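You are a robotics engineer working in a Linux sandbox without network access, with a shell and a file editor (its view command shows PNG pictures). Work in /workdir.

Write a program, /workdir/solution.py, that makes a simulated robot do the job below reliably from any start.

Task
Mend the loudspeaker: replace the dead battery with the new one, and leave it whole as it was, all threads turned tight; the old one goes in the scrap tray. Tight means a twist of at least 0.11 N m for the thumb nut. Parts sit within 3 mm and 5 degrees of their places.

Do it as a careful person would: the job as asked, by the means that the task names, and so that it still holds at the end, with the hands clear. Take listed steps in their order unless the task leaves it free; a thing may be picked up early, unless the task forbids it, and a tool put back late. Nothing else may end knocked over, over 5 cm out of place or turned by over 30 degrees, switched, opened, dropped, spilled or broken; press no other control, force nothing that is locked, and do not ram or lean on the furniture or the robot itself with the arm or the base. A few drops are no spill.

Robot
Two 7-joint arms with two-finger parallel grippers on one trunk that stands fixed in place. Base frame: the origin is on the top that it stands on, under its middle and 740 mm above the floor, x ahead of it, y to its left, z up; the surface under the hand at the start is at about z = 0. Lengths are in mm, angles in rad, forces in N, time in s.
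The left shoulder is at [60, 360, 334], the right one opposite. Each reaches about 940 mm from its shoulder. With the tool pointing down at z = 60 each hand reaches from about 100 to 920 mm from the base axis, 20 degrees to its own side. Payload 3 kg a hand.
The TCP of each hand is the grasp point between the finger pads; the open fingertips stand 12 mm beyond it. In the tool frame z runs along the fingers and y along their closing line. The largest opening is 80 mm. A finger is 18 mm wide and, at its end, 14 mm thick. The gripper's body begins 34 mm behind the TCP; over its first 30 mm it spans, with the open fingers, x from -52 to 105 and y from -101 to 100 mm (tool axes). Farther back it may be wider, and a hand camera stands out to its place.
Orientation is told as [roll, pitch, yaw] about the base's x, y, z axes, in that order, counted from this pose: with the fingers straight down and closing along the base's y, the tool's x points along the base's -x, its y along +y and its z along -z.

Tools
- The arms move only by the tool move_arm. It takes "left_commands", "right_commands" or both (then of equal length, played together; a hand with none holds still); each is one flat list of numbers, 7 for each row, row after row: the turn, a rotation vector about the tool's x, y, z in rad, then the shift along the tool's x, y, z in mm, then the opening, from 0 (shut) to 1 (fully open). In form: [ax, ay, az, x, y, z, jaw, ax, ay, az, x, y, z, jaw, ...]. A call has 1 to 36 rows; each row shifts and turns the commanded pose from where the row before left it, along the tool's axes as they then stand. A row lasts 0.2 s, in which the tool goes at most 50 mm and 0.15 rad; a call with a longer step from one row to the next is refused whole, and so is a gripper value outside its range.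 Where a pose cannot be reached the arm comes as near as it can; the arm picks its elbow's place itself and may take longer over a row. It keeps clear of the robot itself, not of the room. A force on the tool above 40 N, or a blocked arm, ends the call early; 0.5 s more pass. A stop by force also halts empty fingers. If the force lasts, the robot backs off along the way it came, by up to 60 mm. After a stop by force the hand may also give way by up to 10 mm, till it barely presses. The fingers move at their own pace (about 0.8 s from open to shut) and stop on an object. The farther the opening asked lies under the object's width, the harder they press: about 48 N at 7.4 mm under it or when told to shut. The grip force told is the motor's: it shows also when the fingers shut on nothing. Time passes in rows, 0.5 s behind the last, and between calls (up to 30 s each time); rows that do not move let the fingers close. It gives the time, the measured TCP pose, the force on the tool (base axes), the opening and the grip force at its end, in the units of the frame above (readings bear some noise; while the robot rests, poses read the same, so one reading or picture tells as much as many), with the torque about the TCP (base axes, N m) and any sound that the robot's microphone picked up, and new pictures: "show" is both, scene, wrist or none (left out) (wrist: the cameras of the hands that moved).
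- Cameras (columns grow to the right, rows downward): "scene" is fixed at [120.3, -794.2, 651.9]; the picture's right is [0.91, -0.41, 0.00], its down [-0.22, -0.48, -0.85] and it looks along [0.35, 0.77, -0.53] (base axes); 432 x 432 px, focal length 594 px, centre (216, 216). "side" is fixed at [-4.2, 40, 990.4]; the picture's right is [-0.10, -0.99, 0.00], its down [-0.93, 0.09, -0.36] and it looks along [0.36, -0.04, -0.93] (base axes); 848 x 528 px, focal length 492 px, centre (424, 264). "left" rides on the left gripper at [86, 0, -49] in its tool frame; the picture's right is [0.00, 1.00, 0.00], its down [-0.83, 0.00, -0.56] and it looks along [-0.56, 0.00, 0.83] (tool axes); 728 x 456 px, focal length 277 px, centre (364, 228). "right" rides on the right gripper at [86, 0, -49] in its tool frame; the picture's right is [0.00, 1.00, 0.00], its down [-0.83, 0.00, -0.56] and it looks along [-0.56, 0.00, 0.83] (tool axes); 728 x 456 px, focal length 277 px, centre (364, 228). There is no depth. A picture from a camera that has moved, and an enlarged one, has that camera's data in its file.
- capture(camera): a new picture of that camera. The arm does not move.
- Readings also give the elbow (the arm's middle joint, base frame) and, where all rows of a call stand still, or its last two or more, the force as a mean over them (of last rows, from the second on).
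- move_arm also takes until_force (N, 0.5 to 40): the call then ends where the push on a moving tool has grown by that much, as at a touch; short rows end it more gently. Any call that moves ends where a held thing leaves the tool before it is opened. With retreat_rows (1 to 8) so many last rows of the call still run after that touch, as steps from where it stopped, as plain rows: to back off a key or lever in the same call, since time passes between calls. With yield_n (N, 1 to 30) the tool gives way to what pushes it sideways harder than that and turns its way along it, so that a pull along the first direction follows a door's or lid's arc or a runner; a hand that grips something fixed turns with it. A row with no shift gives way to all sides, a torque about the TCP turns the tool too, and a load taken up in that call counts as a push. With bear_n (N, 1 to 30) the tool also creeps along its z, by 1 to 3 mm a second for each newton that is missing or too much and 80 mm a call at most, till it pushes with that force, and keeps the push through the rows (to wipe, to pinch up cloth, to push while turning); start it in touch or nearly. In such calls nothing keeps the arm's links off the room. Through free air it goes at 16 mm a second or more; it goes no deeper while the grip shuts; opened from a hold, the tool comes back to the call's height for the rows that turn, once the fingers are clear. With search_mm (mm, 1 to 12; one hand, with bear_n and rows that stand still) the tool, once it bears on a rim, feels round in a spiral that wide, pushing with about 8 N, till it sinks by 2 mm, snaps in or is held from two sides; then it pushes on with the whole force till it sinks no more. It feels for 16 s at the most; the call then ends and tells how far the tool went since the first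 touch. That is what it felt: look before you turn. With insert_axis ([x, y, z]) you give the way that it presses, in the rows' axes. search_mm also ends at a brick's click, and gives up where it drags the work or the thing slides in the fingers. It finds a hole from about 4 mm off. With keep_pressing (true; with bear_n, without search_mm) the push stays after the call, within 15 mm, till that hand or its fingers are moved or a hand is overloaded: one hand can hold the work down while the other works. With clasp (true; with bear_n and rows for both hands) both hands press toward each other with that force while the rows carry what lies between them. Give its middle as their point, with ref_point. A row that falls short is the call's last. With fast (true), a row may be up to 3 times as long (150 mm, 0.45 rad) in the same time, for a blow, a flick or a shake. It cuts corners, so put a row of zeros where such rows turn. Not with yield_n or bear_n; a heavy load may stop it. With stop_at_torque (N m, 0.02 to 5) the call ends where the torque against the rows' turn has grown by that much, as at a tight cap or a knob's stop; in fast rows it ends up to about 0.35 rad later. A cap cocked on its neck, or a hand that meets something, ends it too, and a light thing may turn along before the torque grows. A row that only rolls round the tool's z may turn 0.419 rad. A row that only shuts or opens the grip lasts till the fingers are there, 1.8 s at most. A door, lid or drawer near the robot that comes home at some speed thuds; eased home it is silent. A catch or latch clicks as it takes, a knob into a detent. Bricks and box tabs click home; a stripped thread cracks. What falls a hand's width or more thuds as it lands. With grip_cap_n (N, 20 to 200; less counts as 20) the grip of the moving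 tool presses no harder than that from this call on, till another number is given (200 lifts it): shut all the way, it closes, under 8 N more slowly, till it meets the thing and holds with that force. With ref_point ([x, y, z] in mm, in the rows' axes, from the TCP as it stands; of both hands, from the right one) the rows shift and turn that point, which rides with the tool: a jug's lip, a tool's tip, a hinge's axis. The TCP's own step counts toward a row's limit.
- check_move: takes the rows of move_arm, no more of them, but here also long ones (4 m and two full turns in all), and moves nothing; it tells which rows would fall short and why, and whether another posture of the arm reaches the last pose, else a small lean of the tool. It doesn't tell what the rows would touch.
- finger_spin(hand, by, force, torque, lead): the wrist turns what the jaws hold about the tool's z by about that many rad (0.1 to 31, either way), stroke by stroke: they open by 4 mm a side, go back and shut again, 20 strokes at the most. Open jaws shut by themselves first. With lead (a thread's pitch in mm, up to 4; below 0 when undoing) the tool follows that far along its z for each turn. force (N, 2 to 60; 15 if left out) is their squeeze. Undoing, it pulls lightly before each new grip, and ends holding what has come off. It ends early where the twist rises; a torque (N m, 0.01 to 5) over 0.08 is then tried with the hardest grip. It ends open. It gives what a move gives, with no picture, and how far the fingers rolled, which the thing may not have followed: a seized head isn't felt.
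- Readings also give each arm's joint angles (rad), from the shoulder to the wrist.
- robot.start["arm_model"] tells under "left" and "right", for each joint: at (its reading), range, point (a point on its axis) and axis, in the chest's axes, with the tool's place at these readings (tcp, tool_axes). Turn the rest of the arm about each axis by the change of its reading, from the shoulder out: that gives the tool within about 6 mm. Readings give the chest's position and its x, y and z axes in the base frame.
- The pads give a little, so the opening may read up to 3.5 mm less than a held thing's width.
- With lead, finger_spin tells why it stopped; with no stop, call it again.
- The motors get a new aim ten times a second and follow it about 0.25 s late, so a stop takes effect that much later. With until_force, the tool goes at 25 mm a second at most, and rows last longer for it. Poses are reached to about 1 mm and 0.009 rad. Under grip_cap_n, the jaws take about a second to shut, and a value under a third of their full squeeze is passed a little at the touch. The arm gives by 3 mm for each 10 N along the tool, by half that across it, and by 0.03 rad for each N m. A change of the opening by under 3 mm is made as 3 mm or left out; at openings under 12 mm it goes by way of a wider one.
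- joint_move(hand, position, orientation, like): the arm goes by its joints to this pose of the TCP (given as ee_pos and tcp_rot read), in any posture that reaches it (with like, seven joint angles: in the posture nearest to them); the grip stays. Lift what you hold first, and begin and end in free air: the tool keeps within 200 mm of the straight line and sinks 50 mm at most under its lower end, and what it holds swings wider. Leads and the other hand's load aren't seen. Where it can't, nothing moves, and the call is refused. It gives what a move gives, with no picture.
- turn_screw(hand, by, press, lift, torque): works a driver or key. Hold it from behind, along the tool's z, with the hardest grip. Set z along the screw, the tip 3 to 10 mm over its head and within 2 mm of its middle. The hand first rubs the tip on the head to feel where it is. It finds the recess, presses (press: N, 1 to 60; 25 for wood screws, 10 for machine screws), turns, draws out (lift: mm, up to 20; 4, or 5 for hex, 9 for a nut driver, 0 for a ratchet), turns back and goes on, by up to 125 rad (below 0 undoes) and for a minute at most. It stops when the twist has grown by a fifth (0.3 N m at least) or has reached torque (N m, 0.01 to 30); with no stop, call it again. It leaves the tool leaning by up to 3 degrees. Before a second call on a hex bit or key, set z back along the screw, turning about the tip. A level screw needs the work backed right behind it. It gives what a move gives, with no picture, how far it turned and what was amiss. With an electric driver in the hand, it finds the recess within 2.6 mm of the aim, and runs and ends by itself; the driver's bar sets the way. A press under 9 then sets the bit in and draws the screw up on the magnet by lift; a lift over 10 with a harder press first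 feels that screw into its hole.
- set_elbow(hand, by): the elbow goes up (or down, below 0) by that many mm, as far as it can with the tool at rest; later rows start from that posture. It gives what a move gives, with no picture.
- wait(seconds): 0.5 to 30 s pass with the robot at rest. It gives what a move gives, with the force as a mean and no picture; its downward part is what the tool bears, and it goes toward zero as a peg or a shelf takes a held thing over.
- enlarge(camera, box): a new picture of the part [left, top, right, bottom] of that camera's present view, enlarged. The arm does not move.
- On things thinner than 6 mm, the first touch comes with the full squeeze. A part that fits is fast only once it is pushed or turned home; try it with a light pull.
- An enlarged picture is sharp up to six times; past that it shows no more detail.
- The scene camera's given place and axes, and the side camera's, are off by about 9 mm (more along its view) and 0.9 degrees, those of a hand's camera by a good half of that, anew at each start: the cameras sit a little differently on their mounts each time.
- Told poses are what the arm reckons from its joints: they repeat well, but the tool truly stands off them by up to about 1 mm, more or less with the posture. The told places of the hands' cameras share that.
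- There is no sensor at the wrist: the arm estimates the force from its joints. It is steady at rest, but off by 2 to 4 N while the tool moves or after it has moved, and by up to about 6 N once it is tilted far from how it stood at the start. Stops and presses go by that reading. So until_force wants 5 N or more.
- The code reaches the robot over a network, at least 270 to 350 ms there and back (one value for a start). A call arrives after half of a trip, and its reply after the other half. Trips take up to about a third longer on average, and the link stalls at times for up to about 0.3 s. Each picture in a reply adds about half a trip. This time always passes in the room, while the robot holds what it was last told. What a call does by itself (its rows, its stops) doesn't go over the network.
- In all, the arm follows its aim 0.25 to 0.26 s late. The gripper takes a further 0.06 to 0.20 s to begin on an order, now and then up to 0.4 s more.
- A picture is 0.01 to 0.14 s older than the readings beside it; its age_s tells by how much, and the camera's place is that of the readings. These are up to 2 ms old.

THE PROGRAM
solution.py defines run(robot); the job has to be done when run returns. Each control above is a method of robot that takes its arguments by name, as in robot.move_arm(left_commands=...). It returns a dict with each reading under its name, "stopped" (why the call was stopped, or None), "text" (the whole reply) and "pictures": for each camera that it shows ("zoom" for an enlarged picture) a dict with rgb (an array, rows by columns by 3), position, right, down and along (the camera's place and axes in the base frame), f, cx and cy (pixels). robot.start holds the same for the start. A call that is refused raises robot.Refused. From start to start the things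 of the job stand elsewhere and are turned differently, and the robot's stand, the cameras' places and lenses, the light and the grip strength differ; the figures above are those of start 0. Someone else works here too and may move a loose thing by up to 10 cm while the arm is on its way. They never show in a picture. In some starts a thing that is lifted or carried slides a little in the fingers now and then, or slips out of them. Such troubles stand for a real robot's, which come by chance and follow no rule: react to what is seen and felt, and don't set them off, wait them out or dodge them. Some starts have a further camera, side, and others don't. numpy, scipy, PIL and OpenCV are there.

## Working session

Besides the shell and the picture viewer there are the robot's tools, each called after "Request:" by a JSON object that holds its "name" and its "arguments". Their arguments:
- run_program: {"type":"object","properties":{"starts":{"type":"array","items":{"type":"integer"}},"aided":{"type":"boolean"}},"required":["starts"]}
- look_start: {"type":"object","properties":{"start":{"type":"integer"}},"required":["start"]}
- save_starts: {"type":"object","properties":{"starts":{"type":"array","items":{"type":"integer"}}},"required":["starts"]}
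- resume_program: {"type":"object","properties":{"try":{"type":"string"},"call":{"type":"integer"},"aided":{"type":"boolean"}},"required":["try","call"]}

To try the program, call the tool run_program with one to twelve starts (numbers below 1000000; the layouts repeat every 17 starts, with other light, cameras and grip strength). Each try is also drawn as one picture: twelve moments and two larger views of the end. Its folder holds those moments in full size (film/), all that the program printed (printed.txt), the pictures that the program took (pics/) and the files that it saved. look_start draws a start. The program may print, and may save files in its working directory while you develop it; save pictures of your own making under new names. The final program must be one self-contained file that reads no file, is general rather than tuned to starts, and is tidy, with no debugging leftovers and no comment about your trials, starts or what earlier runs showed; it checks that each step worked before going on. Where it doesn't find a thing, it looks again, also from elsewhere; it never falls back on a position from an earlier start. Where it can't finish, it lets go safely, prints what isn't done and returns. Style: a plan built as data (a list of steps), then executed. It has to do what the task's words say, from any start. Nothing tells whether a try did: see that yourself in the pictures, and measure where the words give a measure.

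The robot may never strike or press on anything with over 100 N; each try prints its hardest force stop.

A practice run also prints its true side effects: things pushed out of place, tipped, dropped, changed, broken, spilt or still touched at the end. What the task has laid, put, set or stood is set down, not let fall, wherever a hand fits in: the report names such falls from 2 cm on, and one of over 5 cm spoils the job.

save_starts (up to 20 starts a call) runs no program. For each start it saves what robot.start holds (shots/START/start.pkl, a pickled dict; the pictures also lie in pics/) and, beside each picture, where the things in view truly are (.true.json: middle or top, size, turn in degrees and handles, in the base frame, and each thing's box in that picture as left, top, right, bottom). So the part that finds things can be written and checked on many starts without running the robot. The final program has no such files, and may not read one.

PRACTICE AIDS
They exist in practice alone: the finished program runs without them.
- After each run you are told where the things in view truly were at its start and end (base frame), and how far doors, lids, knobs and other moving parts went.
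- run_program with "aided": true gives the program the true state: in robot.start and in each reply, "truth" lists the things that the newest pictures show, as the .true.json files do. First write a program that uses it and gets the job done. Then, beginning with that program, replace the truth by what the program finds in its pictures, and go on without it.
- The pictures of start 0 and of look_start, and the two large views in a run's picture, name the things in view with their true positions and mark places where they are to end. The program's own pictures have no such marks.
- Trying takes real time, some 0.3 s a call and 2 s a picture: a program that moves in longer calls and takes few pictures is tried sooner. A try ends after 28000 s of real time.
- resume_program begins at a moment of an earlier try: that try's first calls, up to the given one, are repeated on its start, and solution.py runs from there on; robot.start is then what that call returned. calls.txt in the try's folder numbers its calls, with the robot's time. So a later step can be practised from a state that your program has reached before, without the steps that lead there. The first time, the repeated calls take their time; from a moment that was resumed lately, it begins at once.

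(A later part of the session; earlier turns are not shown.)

```bash
cd /workdir; cat src/d_find.py src/e_arm.py
```

```text
# ---------------------------------------------------------------- finding things

CELL_MM = 2.5
GROUND = np.stack(np.meshgrid(np.arange(0, 760, CELL_MM), np.arange(-620, 720, CELL_MM), indexing="ij"), -1)

# How far a pose may be off (three shifts, three turns): lying level or anyhow; slid or twisted between the fingers.
LEVEL_SPREAD, LOOSE_SPREAD = (6, 6, .01, 1e-4, 1e-4, .1), (15, 15, 15, .4, .4, .3)
SLIDE_SPREAD, TWIST_SPREAD = (.3, .3, 4, .005, .005, .005), (4, 1, 4, .02, .1, .02)
# How far from the model an edge is looked for, round by round (px).
NEAR, FAR, VERY_FAR = (14, 6, 3, 3), (30, 14, 6, 3, 3), (50, 30, 14, 6, 3, 3)


class Eye:
    """What is known about the hand camera: its pose on the tool and the table's colour in its pictures."""

    def __init__(self, picture, tool):
        axes = np.c_[picture["right"], picture["down"], picture["along"]]
        self.mount = inverse(tool) @ frame(Rotation.from_matrix(axes).as_matrix(), picture["position"])
        self.table_colour = np.full(3, 128.0)

    def learn_table(self, view):
        near = GROUND[(np.abs(GROUND[..., 0] - 270) < 140) & (np.abs(GROUND[..., 1] - 50) < 280)][::7]
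        pixels = view.project(np.c_[near, np.zeros(len(near))])
        shade = np.median(view.sample(pixels[view.shows(pixels)][None])[0], axis=0)
        self.table_colour = (self.table_colour + 8) * shade - 8
        view.scaled /= shade

    def calibrate(self, views, cover):
        """Corrects the mount from several views of the closed speaker; gives the cover's pose, or None."""
        def placing(values):
            return cover @ flat(values[6], values[7], 0, values[8]), self.mount @ nudge(values[:6])

        values, agreement = align([(view, COVER.edges, placing) for view in views],
                                  [10] * 3 + [.01] * 3 + [15, 15, .05], VERY_FAR)
        if agreement < .7:
            return None
        cover, self.mount = placing(values)
        return cover


def refine(views, part, pose, spread=LEVEL_SPREAD, reaches=NEAR, axes=None):
    """The part's pose near the given one, and how well it agrees with the pictures."""
    axes = flat(*(pose @ part.middle)[:3, 3]) if axes is None else axes

    def placing(values):
        return axes @ nudge(values) @ inverse(axes) @ pose, views[0].eye.mount

    values, agreement = align([(view, part.edges, placing) for view in views], spread, reaches)
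    return placing(values)[0], agreement


def bare_table(view):
    """The pixels that show the table top."""
    logs = cv2.GaussianBlur(np.log(view.scaled), (0, 0), 1.2)
    plain = ((logs @ YELLOWNESS > -.06) & (logs @ YELLOWNESS < .16)
             & (np.abs(logs @ REDNESS) < .09) & (logs @ BRIGHTNESS > -.9))
    labels, count = ndimage.label(ndimage.binary_opening(plain, iterations=2))
    areas = np.bincount(labels.ravel(), minlength=count + 1)
    areas[0] = 0
    return areas[labels] > 4000


def overhead(view, z):
    """The picture as a map of the ground grid at height z, and the cells that it covers."""
    pixels = view.project(np.c_[GROUND.reshape(-1, 2), np.full(GROUND[..., 0].size, z)]).reshape(GROUND.shape)
    return pixels, view.shows(pixels)


def stencil(points, gap):
    """A filter that answers to a colour just inside the points' outline, and to other colours outside."""
    corners = points[:, 1::-1] / CELL_MM
    half = int(np.abs(corners).max() + gap / CELL_MM + 5)
    inside = np.zeros((2 * half + 1,) * 2, np.uint8)
    cv2.fillConvexPoly(inside, cv2.convexHull(((corners + half) * 16).round().astype(np.int32)), 1, shift=4)
    depth = (ndimage.distance_transform_edt(inside) - ndimage.distance_transform_edt(1 - inside)) * CELL_MM
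    inner, outer = (depth > 0) & (depth < 11), (depth < -gap) & (depth > -gap - 7)
    return (inner / inner.sum() - outer / outer.sum()).astype(np.float32)


def candidates(view, part, rest):
    """Rough poses, with their scores, at which the part's colours show if it lies as in rest; the best first."""
    middle = (rest @ part.middle)[2, 3]
    pixels, covered = overhead(view, middle)
    patch, gap = view.sample(pixels), .3 * part.middle[2, 3] + 2
    edges = [edge for edge in part.edges if not edge.face or edge.face * rest[2, 2] > .5 and edge.colour is not DARK]
    colours = [(likeness(patch, edge.colour) * covered).astype(np.float32) for edge in edges]
    yaws = np.arange(0, math.pi, math.pi / 18) if part.size[0] > part.size[1] or side_of(rest) % 2 else [0.0]
    poses = [flat(yaw=yaw) @ rest for yaw in yaws]
    scores = np.array([np.mean([cv2.filter2D(colour, -1, stencil(carry(pose, edge.points), gap))
                                for edge, colour in zip(edges, colours)], 0) for pose in poses])
    best = scores.max(0)
    peaks = np.argwhere((best == ndimage.maximum_filter(best, int(part.size[1] / CELL_MM))) & (best > .25))
    return [(flat(*GROUND[row, column]) @ poses[scores[:, row, column].argmax()], best[row, column])
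            for row, column in sorted(peaks, key=lambda peak: -best[tuple(peak)])]


def search(view, part, z=0.0):
    """The poses at which the part shows lying flat at height z with bare table round it, the best first."""
    table, found = ndimage.binary_fill_holes(bare_table(view)), []
    for rough, score in candidates(view, part, flat(z=z))[:10]:
        pose, agreement = refine([view], part, rough, reaches=(10, 6, 5))
        body = carry(pose, body_of(part.size))
        surround = view.silhouette(body, 8) & ~view.silhouette(body, 4)
        if agreement > .5 and surround.any() and table[surround].mean() > .3:
            found.append((agreement * score, pose))
    return [pose for _, pose in sorted(found, key=lambda entry: -entry[0])]


def triangulate(views, part, doubt, least, hints=()):
    """The poses of a part that may lie anyhow and on anything, the best first.

    A pose counts by its agreement with the pictures less its doubt, which has to come to least or more."""
    def ranked(entries, floor):
        entries = [(score - doubt(pose), pose) for pose, score in entries]
        return [pose for score, pose in sorted(entries, key=lambda entry: -entry[0]) if score > floor]

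    def fitted(poses):
        return [refine(views, part, pose, LOOSE_SPREAD, (30, 20, 14, 6, 4)) for pose in poses]

    rests = [raised(part.rest(side), z) for side in (0, 2 if part.thin else 1) for z in (0, 25, 50)]
    fits = fitted([pose for view in views for rest in rests for pose in ranked(candidates(view, part, rest), 0)[:3]])
    fits += fitted(hints)
    for best in ranked(fits, 0)[:part in NUTS]:
        turns = [flat()] + [flat(yaw=yaw) @ rolled(1) for yaw in np.arange(6) * math.pi / 6]
        fits += fitted([flat(*(best @ part.middle)[:3, 3]) @ turn @ inverse(part.middle) for turn in turns])
    poses = ranked(fits, least)
    return [pose for number, pose in enumerate(poses) if all(apart(pose, other) > 25 for other in poses[:number])]


def face_of(view, part, pose):
    """The pattern on a part's top, in the part's own frame and without the shading."""
    x, y = np.meshgrid(*[np.linspace(-1, 1, int(1.5 * size)) * (size / 2 - 3) for size in part.size[:2]])
    points = carry(pose, np.c_[x.ravel(), y.ravel(), np.full(x.size, part.edges[0].points[:, 2].max())])
    face = np.log(view.sample(view.project(points).reshape(*x.shape, 2)))
    return cv2.GaussianBlur(face, (0, 0), .8) - cv2.GaussianBlur(face, (0, 0), 3)


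def label_side(face):
    """Above 0 where a battery's long line of print lies on the -y side, below 0 on the other."""
    x, y = np.meshgrid(np.linspace(-1, 1, face.shape[1]), np.linspace(-1, 1, face.shape[0]))
    ink = np.sum(face ** 2, axis=2) * x ** 2 * (np.abs(y) < .85)
    return float(-np.sum(ink * np.sign(y)) / np.sum(ink))


def resemblance(views, part, pose, face):
    """How much the part's top looks like the known face; a middling value where no picture shows that top."""
    rays = [(inverse(pose @ flat(z=part.size[2])) @ view.camera)[:3, 3] for view in views]
    return max([cv2.matchTemplate(face_of(view, part, pose), face[3:-3, 3:-3], cv2.TM_CCOEFF_NORMED).max()
                for view, ray in zip(views, rays) if ray[2] > .35 * np.linalg.norm(ray)], default=.5)


# ---------------------------------------------------------------- room to move

TALLEST, FINGERTIP = 290.0, 12.0
ROBOT_FOOTPRINTS = [(flat(), (104, 104, 60)), (flat(), (146, 62, 103)),
                    *[(flat(20, y), (240, 200, 70)) for y in (-360, 360)],
                    *[(flat(60, y), (160, 160, 400)) for y in (-360, 360)]]


def cells_of(points):
    index = np.rint((points[..., :2] - GROUND[0, 0]) / CELL_MM).astype(int)
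    return np.clip(index[..., 0], 0, GROUND.shape[0] - 1), np.clip(index[..., 1], 0, GROUND.shape[1] - 1)


def stamp(heights, pose, size):
    corners = carry(pose, body_of(size))
    mask = np.zeros(heights.shape, np.uint8)
    cv2.fillConvexPoly(mask, cv2.convexHull(np.c_[cells_of(corners)[::-1]].astype(np.int32)), 1)
    np.maximum(heights, mask * corners[:, 2].max(), out=heights)


def carve(views, known):
    """The greatest height that unknown things can have on each cell, given the table that the views show."""
    heights = np.full(GROUND.shape[:2], TALLEST, np.float32)
    for view in views:
        clear = bare_table(view)
        for pose, size in known:
            clear |= view.silhouette(carry(pose, body_of(size)), 5)
        clear = (~ndimage.binary_opening(~clear, iterations=2, border_value=1)).astype(np.uint8)
        for z in np.arange(0.0, TALLEST, 8):
            pixels, covered = overhead(view, z)
            heights[(cv2.remap(clear, pixels.astype(np.float32), None, cv2.INTER_NEAREST) > 0)
                    & covered & (heights > z)] = z
    beyond = GROUND[:, 0, 0] > 400
    overhang = np.maximum.accumulate(heights[beyond], 0)
    heights[beyond] = np.where(overhang > 100, overhang, heights[beyond])
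    for pose, size in ROBOT_FOOTPRINTS:
        stamp(heights, pose, size)
    return heights


def mesh(x_low, x_high, y_low, y_high, z):
    x, y = np.meshgrid(np.linspace(x_low, x_high, int((x_high - x_low) / 12) + 2),
                       np.linspace(y_low, y_high, int((y_high - y_low) / 12) + 2))
    return np.c_[x.ravel(), y.ravel(), np.full(x.size, z)]


def underside(part, z=0.0):
    return mesh(-part.size[0] / 2, part.size[0] / 2, -part.size[1] / 2, part.size[1] / 2, z)


def gripper_points(opening):
    """Points on the underside of the gripper, in the tool frame."""
    finger = np.vstack([mesh(-9, 9, opening / 2, opening / 2 + 14, FINGERTIP),
                        mesh(-10, 10, opening / 2 + 20, opening / 2 + 27, -10)])
    return np.vstack([finger, finger * [1, -1, 1], mesh(-30, 30, -101, 101, -34), mesh(40, 105, -26, 26, -34),
                      mesh(-52, -45, -40, 40, -45), circle(130, -130)[::3], circle(150, -220)[::3]])


class Room:
    """A map of heights, and what fits above it."""

    def __init__(self, heights):
        self.heights, self.widened = heights, {}

    def fits(self, poses, points, margin):
        """For each of the poses, whether the points stay off everything when that is widened by the margin."""
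        if margin not in self.widened:
            disc = cv2.getStructuringElement(cv2.MORPH_ELLIPSE, (2 * round(abs(margin) / CELL_MM) + 1,) * 2)
            self.widened[margin] = (cv2.dilate if margin > 0 else cv2.erode)(self.heights, disc)
        poses = np.asarray(poses)
        placed = points @ poses[:, :3, :3].transpose(0, 2, 1) + poses[:, None, :3, 3]
        below = self.widened[margin][cells_of(placed)]
        return np.all((below == 0) | (placed[..., 2] > below + 2), axis=1)

    def cost(self, poses, points, fines):
        """For each of the poses, the sum of the fines for the margins that it does not keep."""
        return sum(fine * ~self.fits(poses, points, margin) for margin, fine in fines.items())


# ---------------------------------------------------------------- the arms

SHOULDERS = {"left": np.array([60.0, 360.0, 334.0]), "right": np.array([60.0, -360.0, 334.0])}
UPPER_ARM, FOREARM, WRIST_LENGTH, WRIST_OFFSET = 326.6, 392.8, 207.0, 88.0
FOREARM_CRANK, LEAST_BEND = .21, -.25
HAND_ROOM, WRIST_ROOM = 205.0, 165.0  # how far these keep from the other shoulder
WRIST_MIDDLE, WRIST_PLAY = .785, 2.62  # the hand's yaw, counted from the direction in which the arm reaches
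PLAIN_POSTURE = [.8, 0, 0, 2.2, 0, 1.2, -.7]
FULLY_OPEN = 80.0


class Arm:
    """One arm. aim is the pose that it has been told to take, tool the one that it reads."""

    def __init__(self, robot, side):
        self.robot, self.side, self.shoulder = robot, side, SHOULDERS[side]
        self.read(robot.start)
        self.aim, self.opening = self.tool, min(self.width, FULLY_OPEN)
        self.least_stretch, self.most_stretch = 230.0, 710.0

    def read(self, reply):
        turn = Rotation.from_euler("xyz", reply[self.side + "_tcp_rot"]).as_matrix()
        self.tool = frame(turn, reply[self.side + "_ee_pos"]) @ FINGERS_DOWN
        self.width, self.reply = reply[self.side + "_width"], reply

    def middle_yaw(self, pose):
        x, y, _ = pose[:3, 3] - self.shoulder
        return math.atan2(y, x) + WRIST_MIDDLE

    def yaw(self, pose):
        """The hand's yaw, counted within the wrist's range."""
        middle = self.middle_yaw(pose)
        return middle + wrap(yaw_of(pose @ FINGERS_DOWN) - middle)

    def twist(self, pose):
        """How far the wrist is turned from the middle of its range."""
        return abs(self.yaw(pose) - self.middle_yaw(pose))

    def posture(self, pose):
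        """The distance from the shoulder to the wrist, and the angle between the forearm and the hand."""
        x, y, z = carry(inverse(pose), self.shoulder)
        out, up = math.hypot(x, y) - WRIST_OFFSET, z + WRIST_LENGTH
        stretch = math.hypot(out, up)
        cosine = (stretch ** 2 + FOREARM ** 2 - UPPER_ARM ** 2) / (2 * stretch * FOREARM)
        return stretch, math.atan2(up, out) + math.asin(min(cosine, 1)) - FOREARM_CRANK

    def reaches(self, pose, reserve=0):
        """Whether the arm can take the pose with some mm to spare, clear of the other arm's shoulder."""
        tip, other, (stretch, bend) = pose[:2, 3], self.shoulder[:2] * [1, -1], self.posture(pose)
        return (self.least_stretch + reserve < stretch < self.most_stretch - reserve
                and bend > LEAST_BEND + reserve / 200
                and math.dist(tip, other) > HAND_ROOM + reserve
                and math.dist(tip - WRIST_LENGTH * pose[:2, 2], other) > WRIST_ROOM + reserve
                and self.twist(pose) < WRIST_PLAY - reserve / 100)

    def coordinates(self, pose):
        """The hand's position, its yaw, and the lean that is left."""
        yaw = self.yaw(pose)
        return np.r_[pose[:3, 3], yaw, step_of(flat(yaw=-yaw) @ pose @ FINGERS_DOWN)[3:5]]

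    def line(self, start, goal, pace=40.0, turn=.14):
        """The poses from start to goal, at most pace mm and turn rad apart."""
        start, goal = self.coordinates(start), self.coordinates(goal)
        change = goal - start
        count = math.ceil(max(np.linalg.norm(change[:3]) / pace, np.linalg.norm(change[3:]) / turn, 1))
        return [flat(*at[:4]) @ nudge([0, 0, 0, at[4], at[5], 0]) @ FINGERS_DOWN
                for at in np.linspace(start, goal, count + 1)[1:]]

    @staticmethod
    def roll(start, angle, rise=0.0, turn=.41):
        """The poses from start on that turn the hand about its own axis, counter-clockwise as seen from above."""
        shares = np.linspace(0, 1, math.ceil(abs(angle) / turn) + 1)
        return [start @ nudge([0, 0, -rise * share, 0, 0, -angle * share]) for share in shares]

    def follow(self, poses, openings=None, **options):
        """Moves through the poses, one a row. Gives why it stopped, or None if it went all the way."""
        openings = np.broadcast_to(self.opening if openings is None else openings, len(poses))
        for first in range(0, len(poses), 36):
            batch = poses[first:first + 36]
            steps = [step_of(inverse(start) @ end) for start, end in zip([self.aim, *batch], batch)]
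            rows = [[*step[3:], *step[:3], opening / FULLY_OPEN] for step, opening in zip(steps, openings[first:])]
            commands = {self.side + "_commands": np.round(rows, 6).ravel().tolist()}
            shown = options.get("show", "none") if first + 36 >= len(poses) else "none"
            reply = self.robot.move_arm(**{**options, **commands, "show": shown})
            self.aim, self.opening = batch[-1], rows[-1][-1] * FULLY_OPEN
            self.read(reply)
            self.catch_up(steps[-1][:3], "bear_n" in options)
            if reply["stopped"]:
                return reply["stopped"]
        return None

    def catch_up(self, heading, crept):
        """Brings the aim into line with what the robot has made of its orders."""
        miss, text = step_of(inverse(self.aim) @ self.tool)[:3], self.reply["text"]
        if "row's line" in text and heading @ heading > .01:
            self.aim = self.aim @ flat(*heading * (miss @ heading) / (heading @ heading))
        elif self.reply["stopped"]:
            self.aim = self.tool
        elif crept:
            self.aim = self.aim @ flat(*miss)
        elif "out of reach" in text and np.linalg.norm(miss) > 3:
            stretch, self.aim = self.posture(self.aim)[0], self.tool
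            if stretch < self.least_stretch + 20:
                self.least_stretch += 20
            elif stretch > self.most_stretch - 20:
                self.most_stretch -= 20
            raise Setback("a pose was out of reach")

    def settle(self):
        """In free air the reading shows the aim, but for some scatter."""
        miss, scatter = step_of(inverse(self.aim) @ self.tool), np.array([.7] * 3 + [.006] * 3)
        self.aim = self.aim @ nudge(miss - np.clip(miss, -scatter, scatter) * [.7, .7, .7, 1, 1, 1])

    def go(self, poses, openings=None, **options):
        """Moves through the poses where nothing should be in the way."""
        reason = self.follow(poses, openings, **options)
        if reason:
            raise Setback(f"the {self.side} arm was stopped: {reason}")

    def swing(self, goal, posture):
        """Goes to a pose by the joints, in the posture nearest to the given one."""
        angles = Rotation.from_matrix((goal @ FINGERS_DOWN)[:3, :3]).as_euler("xyz")
        self.read(self.robot.joint_move(hand=self.side, position=goal[:3, 3].tolist(), orientation=angles.tolist(),
                                        like=posture))
        self.aim = self.tool

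    def untwist(self):
        """Turning the hand brings the upper arm round little by little.

        This undoes it: high above the bench, or on the way up there if a joint has come to its end."""
        (x, y, z), goals = self.tool[:3, 3], []
        if "at its end" in self.reply["text"]:
            yaws = (self.yaw(self.tool), self.middle_yaw(self.tool))
            goals = [hand_pose(max(x, 270), y, max(z, 320), yaw) for yaw in yaws]
        elif z > 250 and abs(self.reply[self.side + "_joint angles"][2]) > .5:
            goals = [self.tool]
        for goal in goals:
            with contextlib.suppress(self.robot.Refused):
                return self.swing(goal, PLAIN_POSTURE)

    def lifted(self, pose, height):
        """The pose brought up to that height; upright, if the arm cannot take it there as it leans."""
        high = raised(pose, max(height - pose[2, 3], 0))
        return high if height < pose[2, 3] + 30 or self.reaches(high, 10) else hand_pose(*high[:3, 3], self.yaw(high))

    def heard(self, sound):
        return any(line.startswith("heard") and sound in line for line in self.reply["text"].splitlines())
```

```bash
cd /workdir; sed -n 1,260p src/f_hand.py
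```

```text
# ---------------------------------------------------------------- looking, taking and setting down

LOOK_HEIGHT, FINGER_ROOM, BENCH_MIDDLE = 60.0, 10.0, (330.0, 0.0)
CRAMPED = 15  # from this cost on, a grip is likely to meet something
SHELL_LOOKOUTS = [hand_pose(-43, 0, 100, math.pi, .6), hand_pose(-30, 0, 100, math.pi, .45)]  # camera above the middle
PARKED, PARKED_POSTURE = hand_pose(140, 310, 790, -.55), [.55, -.7, 0, 1.3, 0, 2.5, 0]  # the left hand, out of the way
LEVEL_HAND = frame([[-1, 0, 0], [0, 0, -1], [0, -1, 0]], (320, -60, 300))  # the left hand, pointing to the right
LEVEL_POSTURE = [.7, -.5, 0, 2.6, 2.1, 1, -1]


class Bench:
    """Where everything is, as far as the hand camera has shown it."""

    def __init__(self):
        self.ground = np.full(GROUND.shape[:2], TALLEST, np.float32)
        self.speaker = flat()
        self.stack = [SHELL, DEAD_CELL, BOARD, PLATE, *NUTS, COVER]
        self.loose, self.faces = {}, {}

    def place_of(self, part):
        return self.speaker @ part.seat if part in self.stack else self.loose.get(part)

    def forget(self, part):
        self.loose.pop(part, None)
        self.stack = [other for other in self.stack if other is not part]

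    def things(self, *without):
        """The pose and size of each thing that is not on the map of the ground."""
        return ([(self.speaker, size) for size in JIG_SIZES]
                + [(self.speaker @ flat(x), (8, 8, STUD_TOP)) for x in (-STUD_X, STUD_X)]
                + [(self.place_of(part) @ pose, size) for part in [*self.stack, *self.loose] if part not in without
                   for pose, size in (TRAY_BLOCKS if part is TRAY else [(flat(), part.size)])])

    def room(self, *without, on_ground=True):
        heights = self.ground * on_ground
        for pose, size in self.things(*without):
            stamp(heights, pose, size)
        return Room(heights)

    def orient(self, views, part, options, likely):
        """Of some poses with the same outline, the one in which its top looks as at first, or else the likely one."""
        def score(option):
            looks = resemblance(views, part, option, self.faces[part]) if part in self.faces else 0
            return looks + .05 * (option[:3, 0] @ likely[:3, 0] + option[:3, 2] @ likely[:3, 2])

        return max(options, key=score)

    def note(self, part, pose):
        """Notes a pose that was measured in space; a nut may have fallen on its stud."""
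        if part in NUTS:
            pose = pose @ flat(yaw=math.atan2(-pose[2, 0], pose[2, 1]))
        rest, body = part.rest(side_of(pose)), body_of(part.size)
        place = levelled(pose @ inverse(rest), 0)
        on_table = (self.room(part, on_ground=False).fits([place], underside(part), 0)[0]
                    and np.abs(carry(pose, body) - carry(place @ rest, body)).max() < 4.5)
        if part in NUTS and apart(pose, self.speaker @ part.seat) < 3 and tilt_of(pose) < .3:
            self.stack.append(part)
        else:
            self.loose[part] = place @ rest if on_table else pose

    def spot(self, view, part):
        """Looks for a loose part in a picture and notes its place. Gives whether it was seen."""
        last = self.loose.get(part)
        others = self.room(part, on_ground=last is not None)
        poses = [pose for pose in search(view, part) if others.fits([pose], np.zeros((1, 3)), 5)[0]]
        if not poses:
            return False
        pose = poses[0] if last is None else min(poses, key=lambda pose: apart(pose, last))
        turned = last is not None and pose[:3, 0] @ last[:3, 0] < 0
        self.loose[part] = pose @ flat(yaw=math.pi * turned)
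        return True


class Hand:
    """The right hand with its camera, and the left one as its helper.

    held is the part in the right hand, hold that part's pose in the tool frame.
    astray is a part that may lie anyhow, with the pose in which it was last.
    barred are the poses in which the hand has failed to get at a part, cramped the places that left it no good grip."""

    def __init__(self, robot):
        self.arm, self.helper, self.bench = Arm(robot, "right"), Arm(robot, "left"), Bench()
        self.eye = Eye(robot.start["pictures"]["right"], self.arm.tool)
        self.held = self.held_width = self.astray = None
        self.hold = self.bias = flat()
        self.barred, self.cramped = [], []

    def lose(self, part, pose, why):
        """Forgets a part's place. Gives the setback to raise."""
        self.bench.forget(part)
        self.held, self.astray = None, (part, pose)
        return Setback(f"the {part.name} {why}")

    def feel(self, poses, openings=None, **options):
        """Moves, and gives whether a touch or a twist ended the move."""
        reason = self.arm.follow(poses, openings, **options)
        if self.held and self.arm.width < self.held_width - 4:
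            raise self.lose(self.held, self.arm.tool @ self.hold, "slipped out of the fingers")
        return bool(reason)

    def move(self, poses, openings=None, **options):
        if self.feel(poses, openings, **options):
            raise Setback("the arm was stopped: " + self.arm.reply["stopped"])

    def look(self, poses=(), openings=None):
        """Moves through the poses and takes a picture."""
        self.move([*poses, poses[-1] if poses else self.arm.aim], openings, show="wrist")
        return View(self.arm.reply["pictures"]["right"], self.arm.tool, self.eye)

    def slide_room(self):
        """The room to keep under the held part: as far as it can slide before it leaves the fingers, and some more."""
        return FINGERTIP - carry(self.hold, body_of(self.held.size))[:, 2].min() + 5

    def crossing(self, goal, opening):
        """The ends of the lowest clear way from above the hand to above the goal.

        It passes tall things closely where a wider berth would take a long climb."""
        arm, points = self.arm, gripper_points(opening)
        if self.held:
            load = np.vstack([body_of(self.held.size), underside(self.held)])
            points = np.vstack([points, carry(self.hold, load) + [0, 0, self.slide_room()]])
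        known, ground = self.bench.room(on_ground=False), Room(self.bench.ground)
        climbs = np.arange(min(max(arm.aim[2, 3], goal[2, 3]), 130), 500, 6)
        options = [(height + fine, height, margin) for height in climbs for margin, fine in ((12, 0), (5, 100), (0, 200))]
        for _, height, margin in sorted(options):
            start, end = arm.lifted(arm.aim, height), arm.lifted(goal, height)
            way = arm.line(start, end, 8)
            if known.fits(way, points, 12).all() and ground.fits(way, points, margin).all():
                break
        return start, end

    def look_from(self, goal, opening=None):
        """Goes up, across and down to the goal, and takes a picture there."""
        arm, pace = self.arm, 25 if self.held else 45
        opening = arm.opening if opening is None else opening
        start, end = self.crossing(goal, max(opening, arm.width))
        up, onward = arm.line(arm.aim, start, pace / 2), [start, *arm.line(start, end, pace), end, *arm.line(end, goal, pace)]
        try:
            view = self.look(up + onward, [arm.opening] * len(up) + [opening] * (len(onward) + 1))
        except Setback:
            arm.untwist()
            raise
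        arm.settle()
        return view

    def look_down(self, x, y, yaw=QUARTER, z=320.0):
        """Takes a picture of the bench round (x, y) from above everything, or from as near as the arm reaches."""
        places = np.linspace((x, y), BENCH_MIDDLE, 20)
        poses = [flat(*place, 0, yaw) @ hand_pose(-.1 * z, 0, z, 0, .3) for place in places]
        view = self.look_from(max(poses, key=lambda pose: self.arm.reaches(pose, 15)), FULLY_OPEN)
        self.arm.untwist()
        return view

    def survey(self):
        """Looks over the bench for loose things that have been moved."""
        x, y = self.bench.speaker[:2, 3]
        view = self.look_down(x + 20, y - 60, z=360)
        for part, pose in list(self.bench.loose.items()):
            if lies_flat(pose):
                self.bench.spot(view, part)

    def find(self, part):
        """Looks for a part from one place after another, first round where it was last."""
        last = self.bench.loose.get(part, self.bench.speaker)
        x, y = np.clip(last[:2, 3], (300, -150), (480, 300))
        for dx, dy, yaw in [(0, 0, QUARTER), (0, 0, 0), (0, 0, math.pi), (80, -150, QUARTER), (0, 150, QUARTER)]:
            if lies_flat(last) and self.bench.spot(self.look_down(x + dx, y + dy, yaw), part):
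                return
        if part is TRAY:
            raise Setback(f"the {part.name} is nowhere to be seen")
        self.locate(part, last)

    def look_round(self, part):
        """Three pictures of a loose part, from close by and from different sides."""
        arm, centre = self.arm, (self.bench.loose[part] @ part.middle)[:3, 3]
        options = [flat(*centre, yaw) @ nudge([0, 0, 0, 0, pitch, 0]) @ hand_pose(0, 0, height, 0)
                   for height in (90, 170) for pitch in (0, .5) for yaw in np.arange(12) * math.pi / 6]
        costs = (self.bench.room().cost(options, gripper_points(FULLY_OPEN), {0: 1000, 12: 300})
                 + [2000 * (not arm.reaches(pose, 10)) + math.dist(pose[:3, 3], centre) / 2 + 30 * (1 + pose[2, 2])
                    + 10 * abs(arm.yaw(pose) - QUARTER) for pose in options])
        views = []
        for _ in range(3):
            views.append(self.look_from(options[np.argmin(costs)], FULLY_OPEN))
            costs += [max(130 - apart(pose @ self.eye.mount, views[-1].camera), 0) for pose in options]
        return views

    def locate(self, part, last):
        """Measures the pose of a part that may lie anyhow: from high above first, then from close by."""
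        bench = self.bench
        bench.forget(part)
        self.astray, room = (part, last), bench.room(TRAY)
        twins = [bench.place_of(nut) for nut in NUTS if part in NUTS and bench.place_of(nut) is not None]

        def doubt(pose):
            middle = pose @ part.middle
            impossible = not -4 < middle[2, 3] < 90 or any(apart(middle, twin) < 14 for twin in twins)
            buried = not room.fits([raised(middle, 10)], np.zeros((1, 3)), -5)[0]
            return impossible + .35 * buried + min(apart(pose, last) / 1500, .15)

        x, y = np.clip(last[:2, 3], (300, -100), (450, 250))
        for yaw, spread in ((QUARTER, 1), (math.pi, 2), (0, 2)):
            views = [self.look_down(x + dx, y + dy * spread, yaw) for dx, dy in ((0, 0), (-30, 90), (50, -90))]
            for rough in triangulate(views, part, doubt, .3)[:2]:
                bench.loose[part] = rough
                close = self.look_round(part)
                bench.forget(part)
                for pose in triangulate(close, part, lambda pose: doubt(pose) + (apart(pose, rough) > 40), .42, [rough]):
                    options = [refine(close, part, option, LOOSE_SPREAD)[0] for option in part.look_alikes(pose)]
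                    bench.note(part, bench.orient(close, part, options, last))
                    self.astray = None
                    return
        raise Setback(f"the {part.name} is nowhere to be seen")

    def choose_grip(self, part, to_fit, favourite):
        """The grip on a loose part that leaves the most room, and its cost; one that suits if it is to be fitted."""
        room, ground, place, costs = self.bench.room(part), Room(self.bench.ground), self.bench.loose[part], []
        grips = [grip for grip in part.grips if grip.side == side_of(place)]
        for number, grip in enumerate(grips):
            pose, points = place @ grip.pose, gripper_points(grip.width + FINGER_ROOM)
            body = carry(grip.pose, points[points[:, 2] < 0])
            in_part = np.abs(body - [0, 0, part.size[2] / 2]) < np.array(part.size) / 2 + 2
            possible = (self.arm.reaches(pose) and carry(pose, points)[:, 2].min() > 0
                        and not in_part.all(axis=1).any())
            costs.append(room.cost([pose], points, {-20: 10, -10: 10, -5: 10, 0: 10, 2.5: 4, 5: 2, 10: .5})[0]
                         + ground.cost([pose], points, {-20: 40, -10: 20, -5: 10})[0]
                         + 100 * (not possible) + 15 * sum(size_of(inverse(bad) @ pose) < 5 for bad in self.barred)
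                         + 3 * (to_fit and not grip.suits) + 5 * (1 + pose[2, 2]) + .01 * number - (grip is favourite))
        return grips[np.argmin(costs)], min(costs)

    def shove(self, part):
        """Pushes a part that the fingers cannot get round toward the open, if there is a way."""
        arm, bench, fingers, options = self.arm, self.bench, gripper_points(0), []
        room, fixed = bench.room(part), bench.room(*[other for other in bench.loose if other is not TRAY])
        middle = bench.loose[part] @ part.middle
        height = FINGERTIP + np.clip(middle[2, 3] - 2, 1, 8)
        turns = np.arange(0, 4, .25 if part in NUTS else 1)
        for turn, flip, length in itertools.product(turns, (-1, 1), range(30, 181, 15)):
            ahead, half = levelled(middle, 0) @ flat(yaw=turn * QUARTER), part.size[int(turn) % 2] / 2
            tips = [ahead @ hand_pose(along - half - 14, 0, height, flip * QUARTER) for along in range(-15, length + 1, 5)]
            lane = mesh(half, half + length, -part.size[1] / 4, part.size[1] / 4, middle[2, 3])
            if (arm.reaches(tips[0], 10) and arm.reaches(tips[-1], 10) and room.fits(tips[:1], fingers, 0)[0]
                    and fixed.fits(tips, fingers, 0).all() and fixed.fits([ahead], lane, 0)[0]):
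                shift = flat(*ahead[:3, 0] * length)
                goal, crowded = shift @ levelled(middle, 0), not room.fits([ahead], lane, 0)[0]
                cost = room.cost([goal], underside(part), dict.fromkeys((-10, -5, 0, 12, 25), 250))[0]
                if arm.reaches(hand_pose(*goal[:2, 3], 20, QUARTER), 30 + 70 * crowded):
                    options.append((cost + 1500 * crowded + length + 10 * arm.twist(tips[0]), shift, tips))
        if not options:
            return
        _, shift, tips = min(options, key=lambda option: option[0])
        self.look_from(raised(tips[0], LOOK_HEIGHT), 0)
        if not self.feel(arm.line(arm.aim, tips[0], 5), until_force=10):
            self.feel(tips, until_force=15)
        self.move([flat(*-5 * shift[:3, 3] / np.linalg.norm(shift[:3, 3])) @ arm.aim])
        self.locate(part, shift @ bench.loose[part])

    def inspect(self, part, to_fit=False):
        """Finds a loose part and measures its place from close by. Gives the grip to take it with."""
        bench, grip = self.bench, None
        if part not in bench.loose:
```

```bash
cd /workdir; sed -n 260,500p src/f_hand.py
```

```text
        if part not in bench.loose:
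            self.find(part)
        if self.choose_grip(part, to_fit, None)[1] > CRAMPED:
            self.shove(part)
        for attempt in range(6):
            expected, grip = bench.loose[part], self.choose_grip(part, to_fit, grip)[0]
            try:
                view = self.look_from(raised(expected @ grip.pose, LOOK_HEIGHT), FULLY_OPEN)
            except Setback:
                self.barred.append(expected @ grip.pose)
                raise
            pose, agreement = refine([view], part, expected, reaches=FAR)
            if agreement < (.55 if lies_flat(pose) else .4):
                self.barred.append(expected @ grip.pose)
                self.find(part)
                continue
            headings = part.look_alikes(pose)[:2]
            if part is NEW_CELL and part not in bench.faces:
                bench.faces[part] = max([face_of(view, part, option) for option in headings], key=label_side)
            pose = bench.loose[part] = bench.orient([view], part, headings, pose)
            if size_of(inverse(expected) @ pose) < 12 and (attempt > 2 or self.choose_grip(part, to_fit, grip)[0] is grip):
                return grip
        raise Setback(f"the {part.name}'s place could not be measured")

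    def inspect_speaker(self, part):
        """Measures the pose of a part that sits in the speaker, and by those without play the speaker's own."""
        bench = self.bench
        expected = bench.place_of(part)
        poses = SHELL_LOOKOUTS if part is SHELL else [raised(part.grips[0].pose, LOOK_HEIGHT)]
        view = self.look_from(max([expected @ pose for pose in poses], key=lambda pose: self.arm.reaches(pose, 20)), FULLY_OPEN)
        found, agreement = refine([view], part, expected)
        if agreement < .45 or apart(found, expected) > 3.5 or abs(yaw_of(inverse(expected) @ found)) > math.radians(5):
            raise Setback(f"the {part.name} does not sit in its place")
        if part in (BOARD, PLATE, COVER):
            bench.faces.setdefault(part, face_of(view, part, found))
        if part in (SHELL, PLATE, COVER):
            bench.speaker = levelled(found @ inverse(part.seat), 0)
        return found

    def grasp(self, part, pose, grip):
        """Comes down from the looking height and shuts the fingers on a part."""
        arm, goal = self.arm, pose @ grip.pose
        above, near = raised(goal, LOOK_HEIGHT), goal @ flat(25 * goal[2, 0], 0, 25 * goal[2, 2])
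        path = [arm.aim, *arm.line(arm.aim, above), *arm.line(above, near, 5), *arm.line(near, goal, 5)]
        if self.feel(path, grip.width + FINGER_ROOM, until_force=12):
            if math.dist(arm.tool[:3, 3], goal[:3, 3]) > 3:
                self.barred.append(goal)
                raise Setback(f"the fingers met something on their way to the {part.name}")
            self.move([raised(arm.tool, .5)])
        view = self.look([arm.aim], 0)
        if abs(arm.width + .8 - grip.width) > 3:
            self.move([arm.aim], grip.width + FINGER_ROOM)
            raise Setback(f"the fingers missed the {part.name}")
        seen, agreement = refine([view], part, pose)
        self.take_up(view, part, seen if agreement > .3 else pose)

    def take_up(self, view, part, pose):
        """Notes how a part lies in the fingers, and by how much a picture alone would misjudge that."""
        self.held, self.hold, self.held_width = part, inverse(view.tool) @ pose, self.arm.width
        self.bias = inverse(refine([view], part, pose, SLIDE_SPREAD, axes=view.tool)[0]) @ pose
        self.bench.forget(part)

    def check_hold(self, view):
        """Measures how the part lies in the fingers now."""
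        expected = view.tool @ self.hold @ inverse(self.bias)
        pose, agreement = refine([view], self.held, expected, SLIDE_SPREAD, VERY_FAR, view.tool)
        if agreement < .3:
            pose, agreement = refine([view], self.held, expected, TWIST_SPREAD, VERY_FAR, view.tool)
        if agreement > max(refine([view], self.held, expected, [1e-4] * 6, (3,))[1] + .15, .4):
            self.hold = inverse(view.tool) @ pose @ self.bias

    def lower(self, target, clearance):
        """Brings the held part down on the target till it touches. Gives how far above the target it stopped."""
        arm, clearance = self.arm, max(clearance, self.slide_room())
        self.check_hold(self.look_from(raised(target, clearance) @ inverse(self.hold)))
        goal = target @ inverse(self.hold)
        above, near, below = (raised(goal, height) for height in (clearance, 5, -5))
        self.feel([*arm.line(arm.aim, above), above, *arm.line(above, near, 4), *arm.line(near, below, 1.5)], until_force=8)
        gap = clearance + 2
        while 1.5 < self.height_above(target) < gap - 1:
            gap = self.height_above(target)
            self.feel(arm.line(arm.aim, below, 2), until_force=11)
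        if self.height_above(target) > 1.5:
            self.check_hold(self.look())
        return self.height_above(target)

    def height_above(self, target):
        return (self.arm.tool @ self.hold)[2, 3] - target[2, 3]

    def let_go(self):
        """Takes the push off the part and opens the fingers. Gives the pose in which it was left."""
        arm = self.arm
        pose, self.held = arm.tool @ self.hold, None
        relaxed = raised(arm.aim, max(arm.tool[2, 3] - arm.aim[2, 3], 0))
        self.move([relaxed, relaxed], [arm.opening, min(arm.width + FINGER_ROOM, FULLY_OPEN)])
        return pose

    def tips(self):
        """Whether the hand holds a nut that it can bring nearer to upright by leaning."""
        return self.held in NUTS and self.hold[2, 2] > -.7 and self.hold[0, 2] > .3

    def resting(self):
        """The pose in which to set the held part down: tipped, or else as it hangs."""
        if self.tips():
            return self.held.on_table(hand_pose(0, 0, 0, 0, NUT_TIPPING) @ self.hold)
        return self.held.rest(side_of(FINGERS_DOWN @ self.hold))

    def next_grip(self):
        """The hand's pose in taking the held part up again from where it will rest."""
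        if self.tips():
            return hand_pose(0, 0, 15, 0)
        rest = self.resting()
        return rest @ next(grip.pose for grip in self.held.grips if grip.side == side_of(rest) and grip.suits)

    def free_places(self):
        """Places on the table for the held part where it can also be taken up again, the best first."""
        arm, part, room = self.arm, self.held, self.bench.room()
        holds, yaw = [self.resting() @ inverse(self.hold), self.next_grip()], yaw_of(self.bench.speaker)
        turns = (0, -1, 1, 2)
        places = [flat(x, y, 0, yaw + turn * QUARTER) for x in range(190, 500, 15) for y in range(-250, 480, 15) for turn in turns]
        places = np.array([place for place in places if all(arm.reaches(place @ hold, 30) for hold in holds)])
        hands = [carry(hold, gripper_points(arm.width + FINGER_ROOM)) for hold in holds]
        costs = (room.cost(places, underside(part), {-5: 20000, 7.5: 5000, 15: 500, 25: 250, 35: 100})
                 + room.cost(places, hands[0], {-20: 10000, -10: 10000, 2.5: 5000, 10: 400, 20: 80})
                 + room.cost(places, hands[1], {-10: 1500, 2.5: 1000, 7.5: 500, 12.5: 200, 20: 40})
                 + [apart(place, self.bench.speaker) + 30 * abs(arm.yaw(place @ holds[0]) - arm.yaw(arm.aim))
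                    + sum(1000 * (apart(place, bad) < 40) for bad in self.cramped)
                    + sum(150 * max(arm.twist(place @ hold) - 1.9, 0) for hold in holds) for place in places])
        return places[np.argsort(costs)]

    def place_in_tray(self):
        """The best place in the scrap tray for the held part; it may lean if the arm needs that."""
        arm, grip, tray = self.arm, self.resting() @ inverse(self.hold), self.bench.loose[TRAY]
        options = [(tray @ flat(x, y, TRAY_FLOOR + 25 * math.sin(abs(lean)), turn) @ nudge([0, 0, 0, 0, lean, 0]),
                    math.hypot(x, y) + 200 * abs(lean))
                   for x in (0, -18, 18) for y in (0, -9, 9) for lean in (0, -.3, .3, -.6, .6)
                   for turn in np.arange(12) * math.pi / 6]
        hands = [place @ grip for place, _ in options]
        costs = (self.bench.room(TRAY).cost(hands, gripper_points(arm.width + FINGER_ROOM), {0: 1000, 10: 100, 25: 20})
                 + [fine + 5000 * (not arm.reaches(hand, 10) or hand[2, 0] < -.35) + 5 * abs(arm.yaw(hand) - QUARTER)
                    for hand, (_, fine) in zip(hands, options)])
        return options[np.argmin(costs)][0] @ self.resting()

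    def touch_down(self):
        """Brings the held part down on a free place of the table. Gives its pose there."""
        places = self.free_places()
        for _ in range(3):
            target = places[0] @ self.resting()
            try:
                if self.lower(target, 55) < 6:
                    return target
            except Setback:
                if not self.held:
                    raise
            places = [place for place in places if apart(place, places[0]) > 130]
        raise Setback(f"no place was free for the {self.held.name}")

    def lay_aside(self):
        """Sets the held part down on the table."""
        part, target = self.held, self.touch_down()
        self.bench.loose[part] = target
        self.let_go()
        view = self.look(self.arm.line(self.arm.aim, raised(self.arm.aim, LOOK_HEIGHT)))
        if part in NUTS and not lies_flat(target):
            return self.locate(part, target)
        self.bench.loose[part], agreement = refine([view], part, target, reaches=FAR)
        if agreement < .5:
            raise self.lose(part, target, "does not lie where it was put")

    def turn_over(self):
        """Hands the held part to the left hand, which rolls it upright, and takes it back."""
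        arm, helper, part = self.arm, self.helper, self.held
        side, end = side_of(FINGERS_DOWN @ self.hold), -np.sign(self.hold[0, 0])
        angle = wrap(-end * side * QUARTER - .5) + .5
        level = LEVEL_HAND @ flat(yaw=np.sign(angle) * QUARTER)
        jaws = flat(*level[:3, 3], end * QUARTER)
        inset = inverse(part.middle @ flat(end * (part.size[0] / 2 - 8)))
        lying, upright = jaws @ rolled(side) @ inset, jaws @ inset
        grip = part.spare_grip(0, -part.size[0] / 4, -.3, math.pi * (end < 0))
        self.check_hold(self.look_from(flat(y=-60) @ lying @ inverse(self.hold)))
        helper.swing(raised(LEVEL_HAND, 200), LEVEL_POSTURE)
        try:
            helper.go(helper.roll(helper.aim, -np.sign(angle) * QUARTER) + helper.line(raised(level, 200), level))
            self.move(arm.line(arm.aim, lying @ inverse(self.hold), 5), until_force=12)
            helper.go([level], 0)
            if abs(helper.width - arm.width) > 4:
                raise Setback(f"the left hand missed the {part.name}")
            self.let_go()
            self.astray = (part, upright)
            self.look_from(raised(upright @ grip.pose, LOOK_HEIGHT), FULLY_OPEN)
            helper.go(helper.roll(level, angle))
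            self.grasp(part, refine([self.look()], part, upright, (4, 4, .01, .02, .02, .05))[0], grip)
            self.astray = None
        finally:
            back = flat(y=40) @ helper.aim
            helper.go([helper.aim, *helper.line(helper.aim, back, 20), *helper.line(back, raised(back, 200))], FULLY_OPEN)
            helper.swing(PARKED, PARKED_POSTURE)
        arm.untwist()

    def recover(self):
        """Finds the part that has gone astray and, unless it is scrap, brings it to lie upright on the table."""
        part, bench = self.astray[0], self.bench
        self.locate(*self.astray)
        if part in bench.loose and part is not DEAD_CELL:
            self.set_right(part)

    def set_right(self, part):
        """Takes a loose part as it lies and sets it down upright, in several stages if need be."""
        for _ in range(5):
            if lies_flat(self.bench.loose[part]):
                return
            grip = self.inspect(part, to_fit=side_of(self.bench.loose[part]) > 0)
            self.grasp(part, self.bench.loose[part], grip)
            if grip.side and grip.suits and part not in NUTS:
                self.turn_over()
            self.lay_aside()
        raise Setback(f"the {part.name} could not be set upright")

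    def fetch(self, part):
        """Takes a loose part in a grip that suits the speaker, by way of a better place if need be."""
        for _ in range(3):
            grip = self.inspect(part, to_fit=True)
            if not lies_flat(self.bench.loose[part]):
                self.set_right(part)
                continue
            place = self.bench.loose[part]
            self.grasp(part, place, grip)
            if grip.suits:
                return
            self.cramped.append(place)
            self.lay_aside()
        raise Setback(f"the {part.name} could not be gripped the right way")
```

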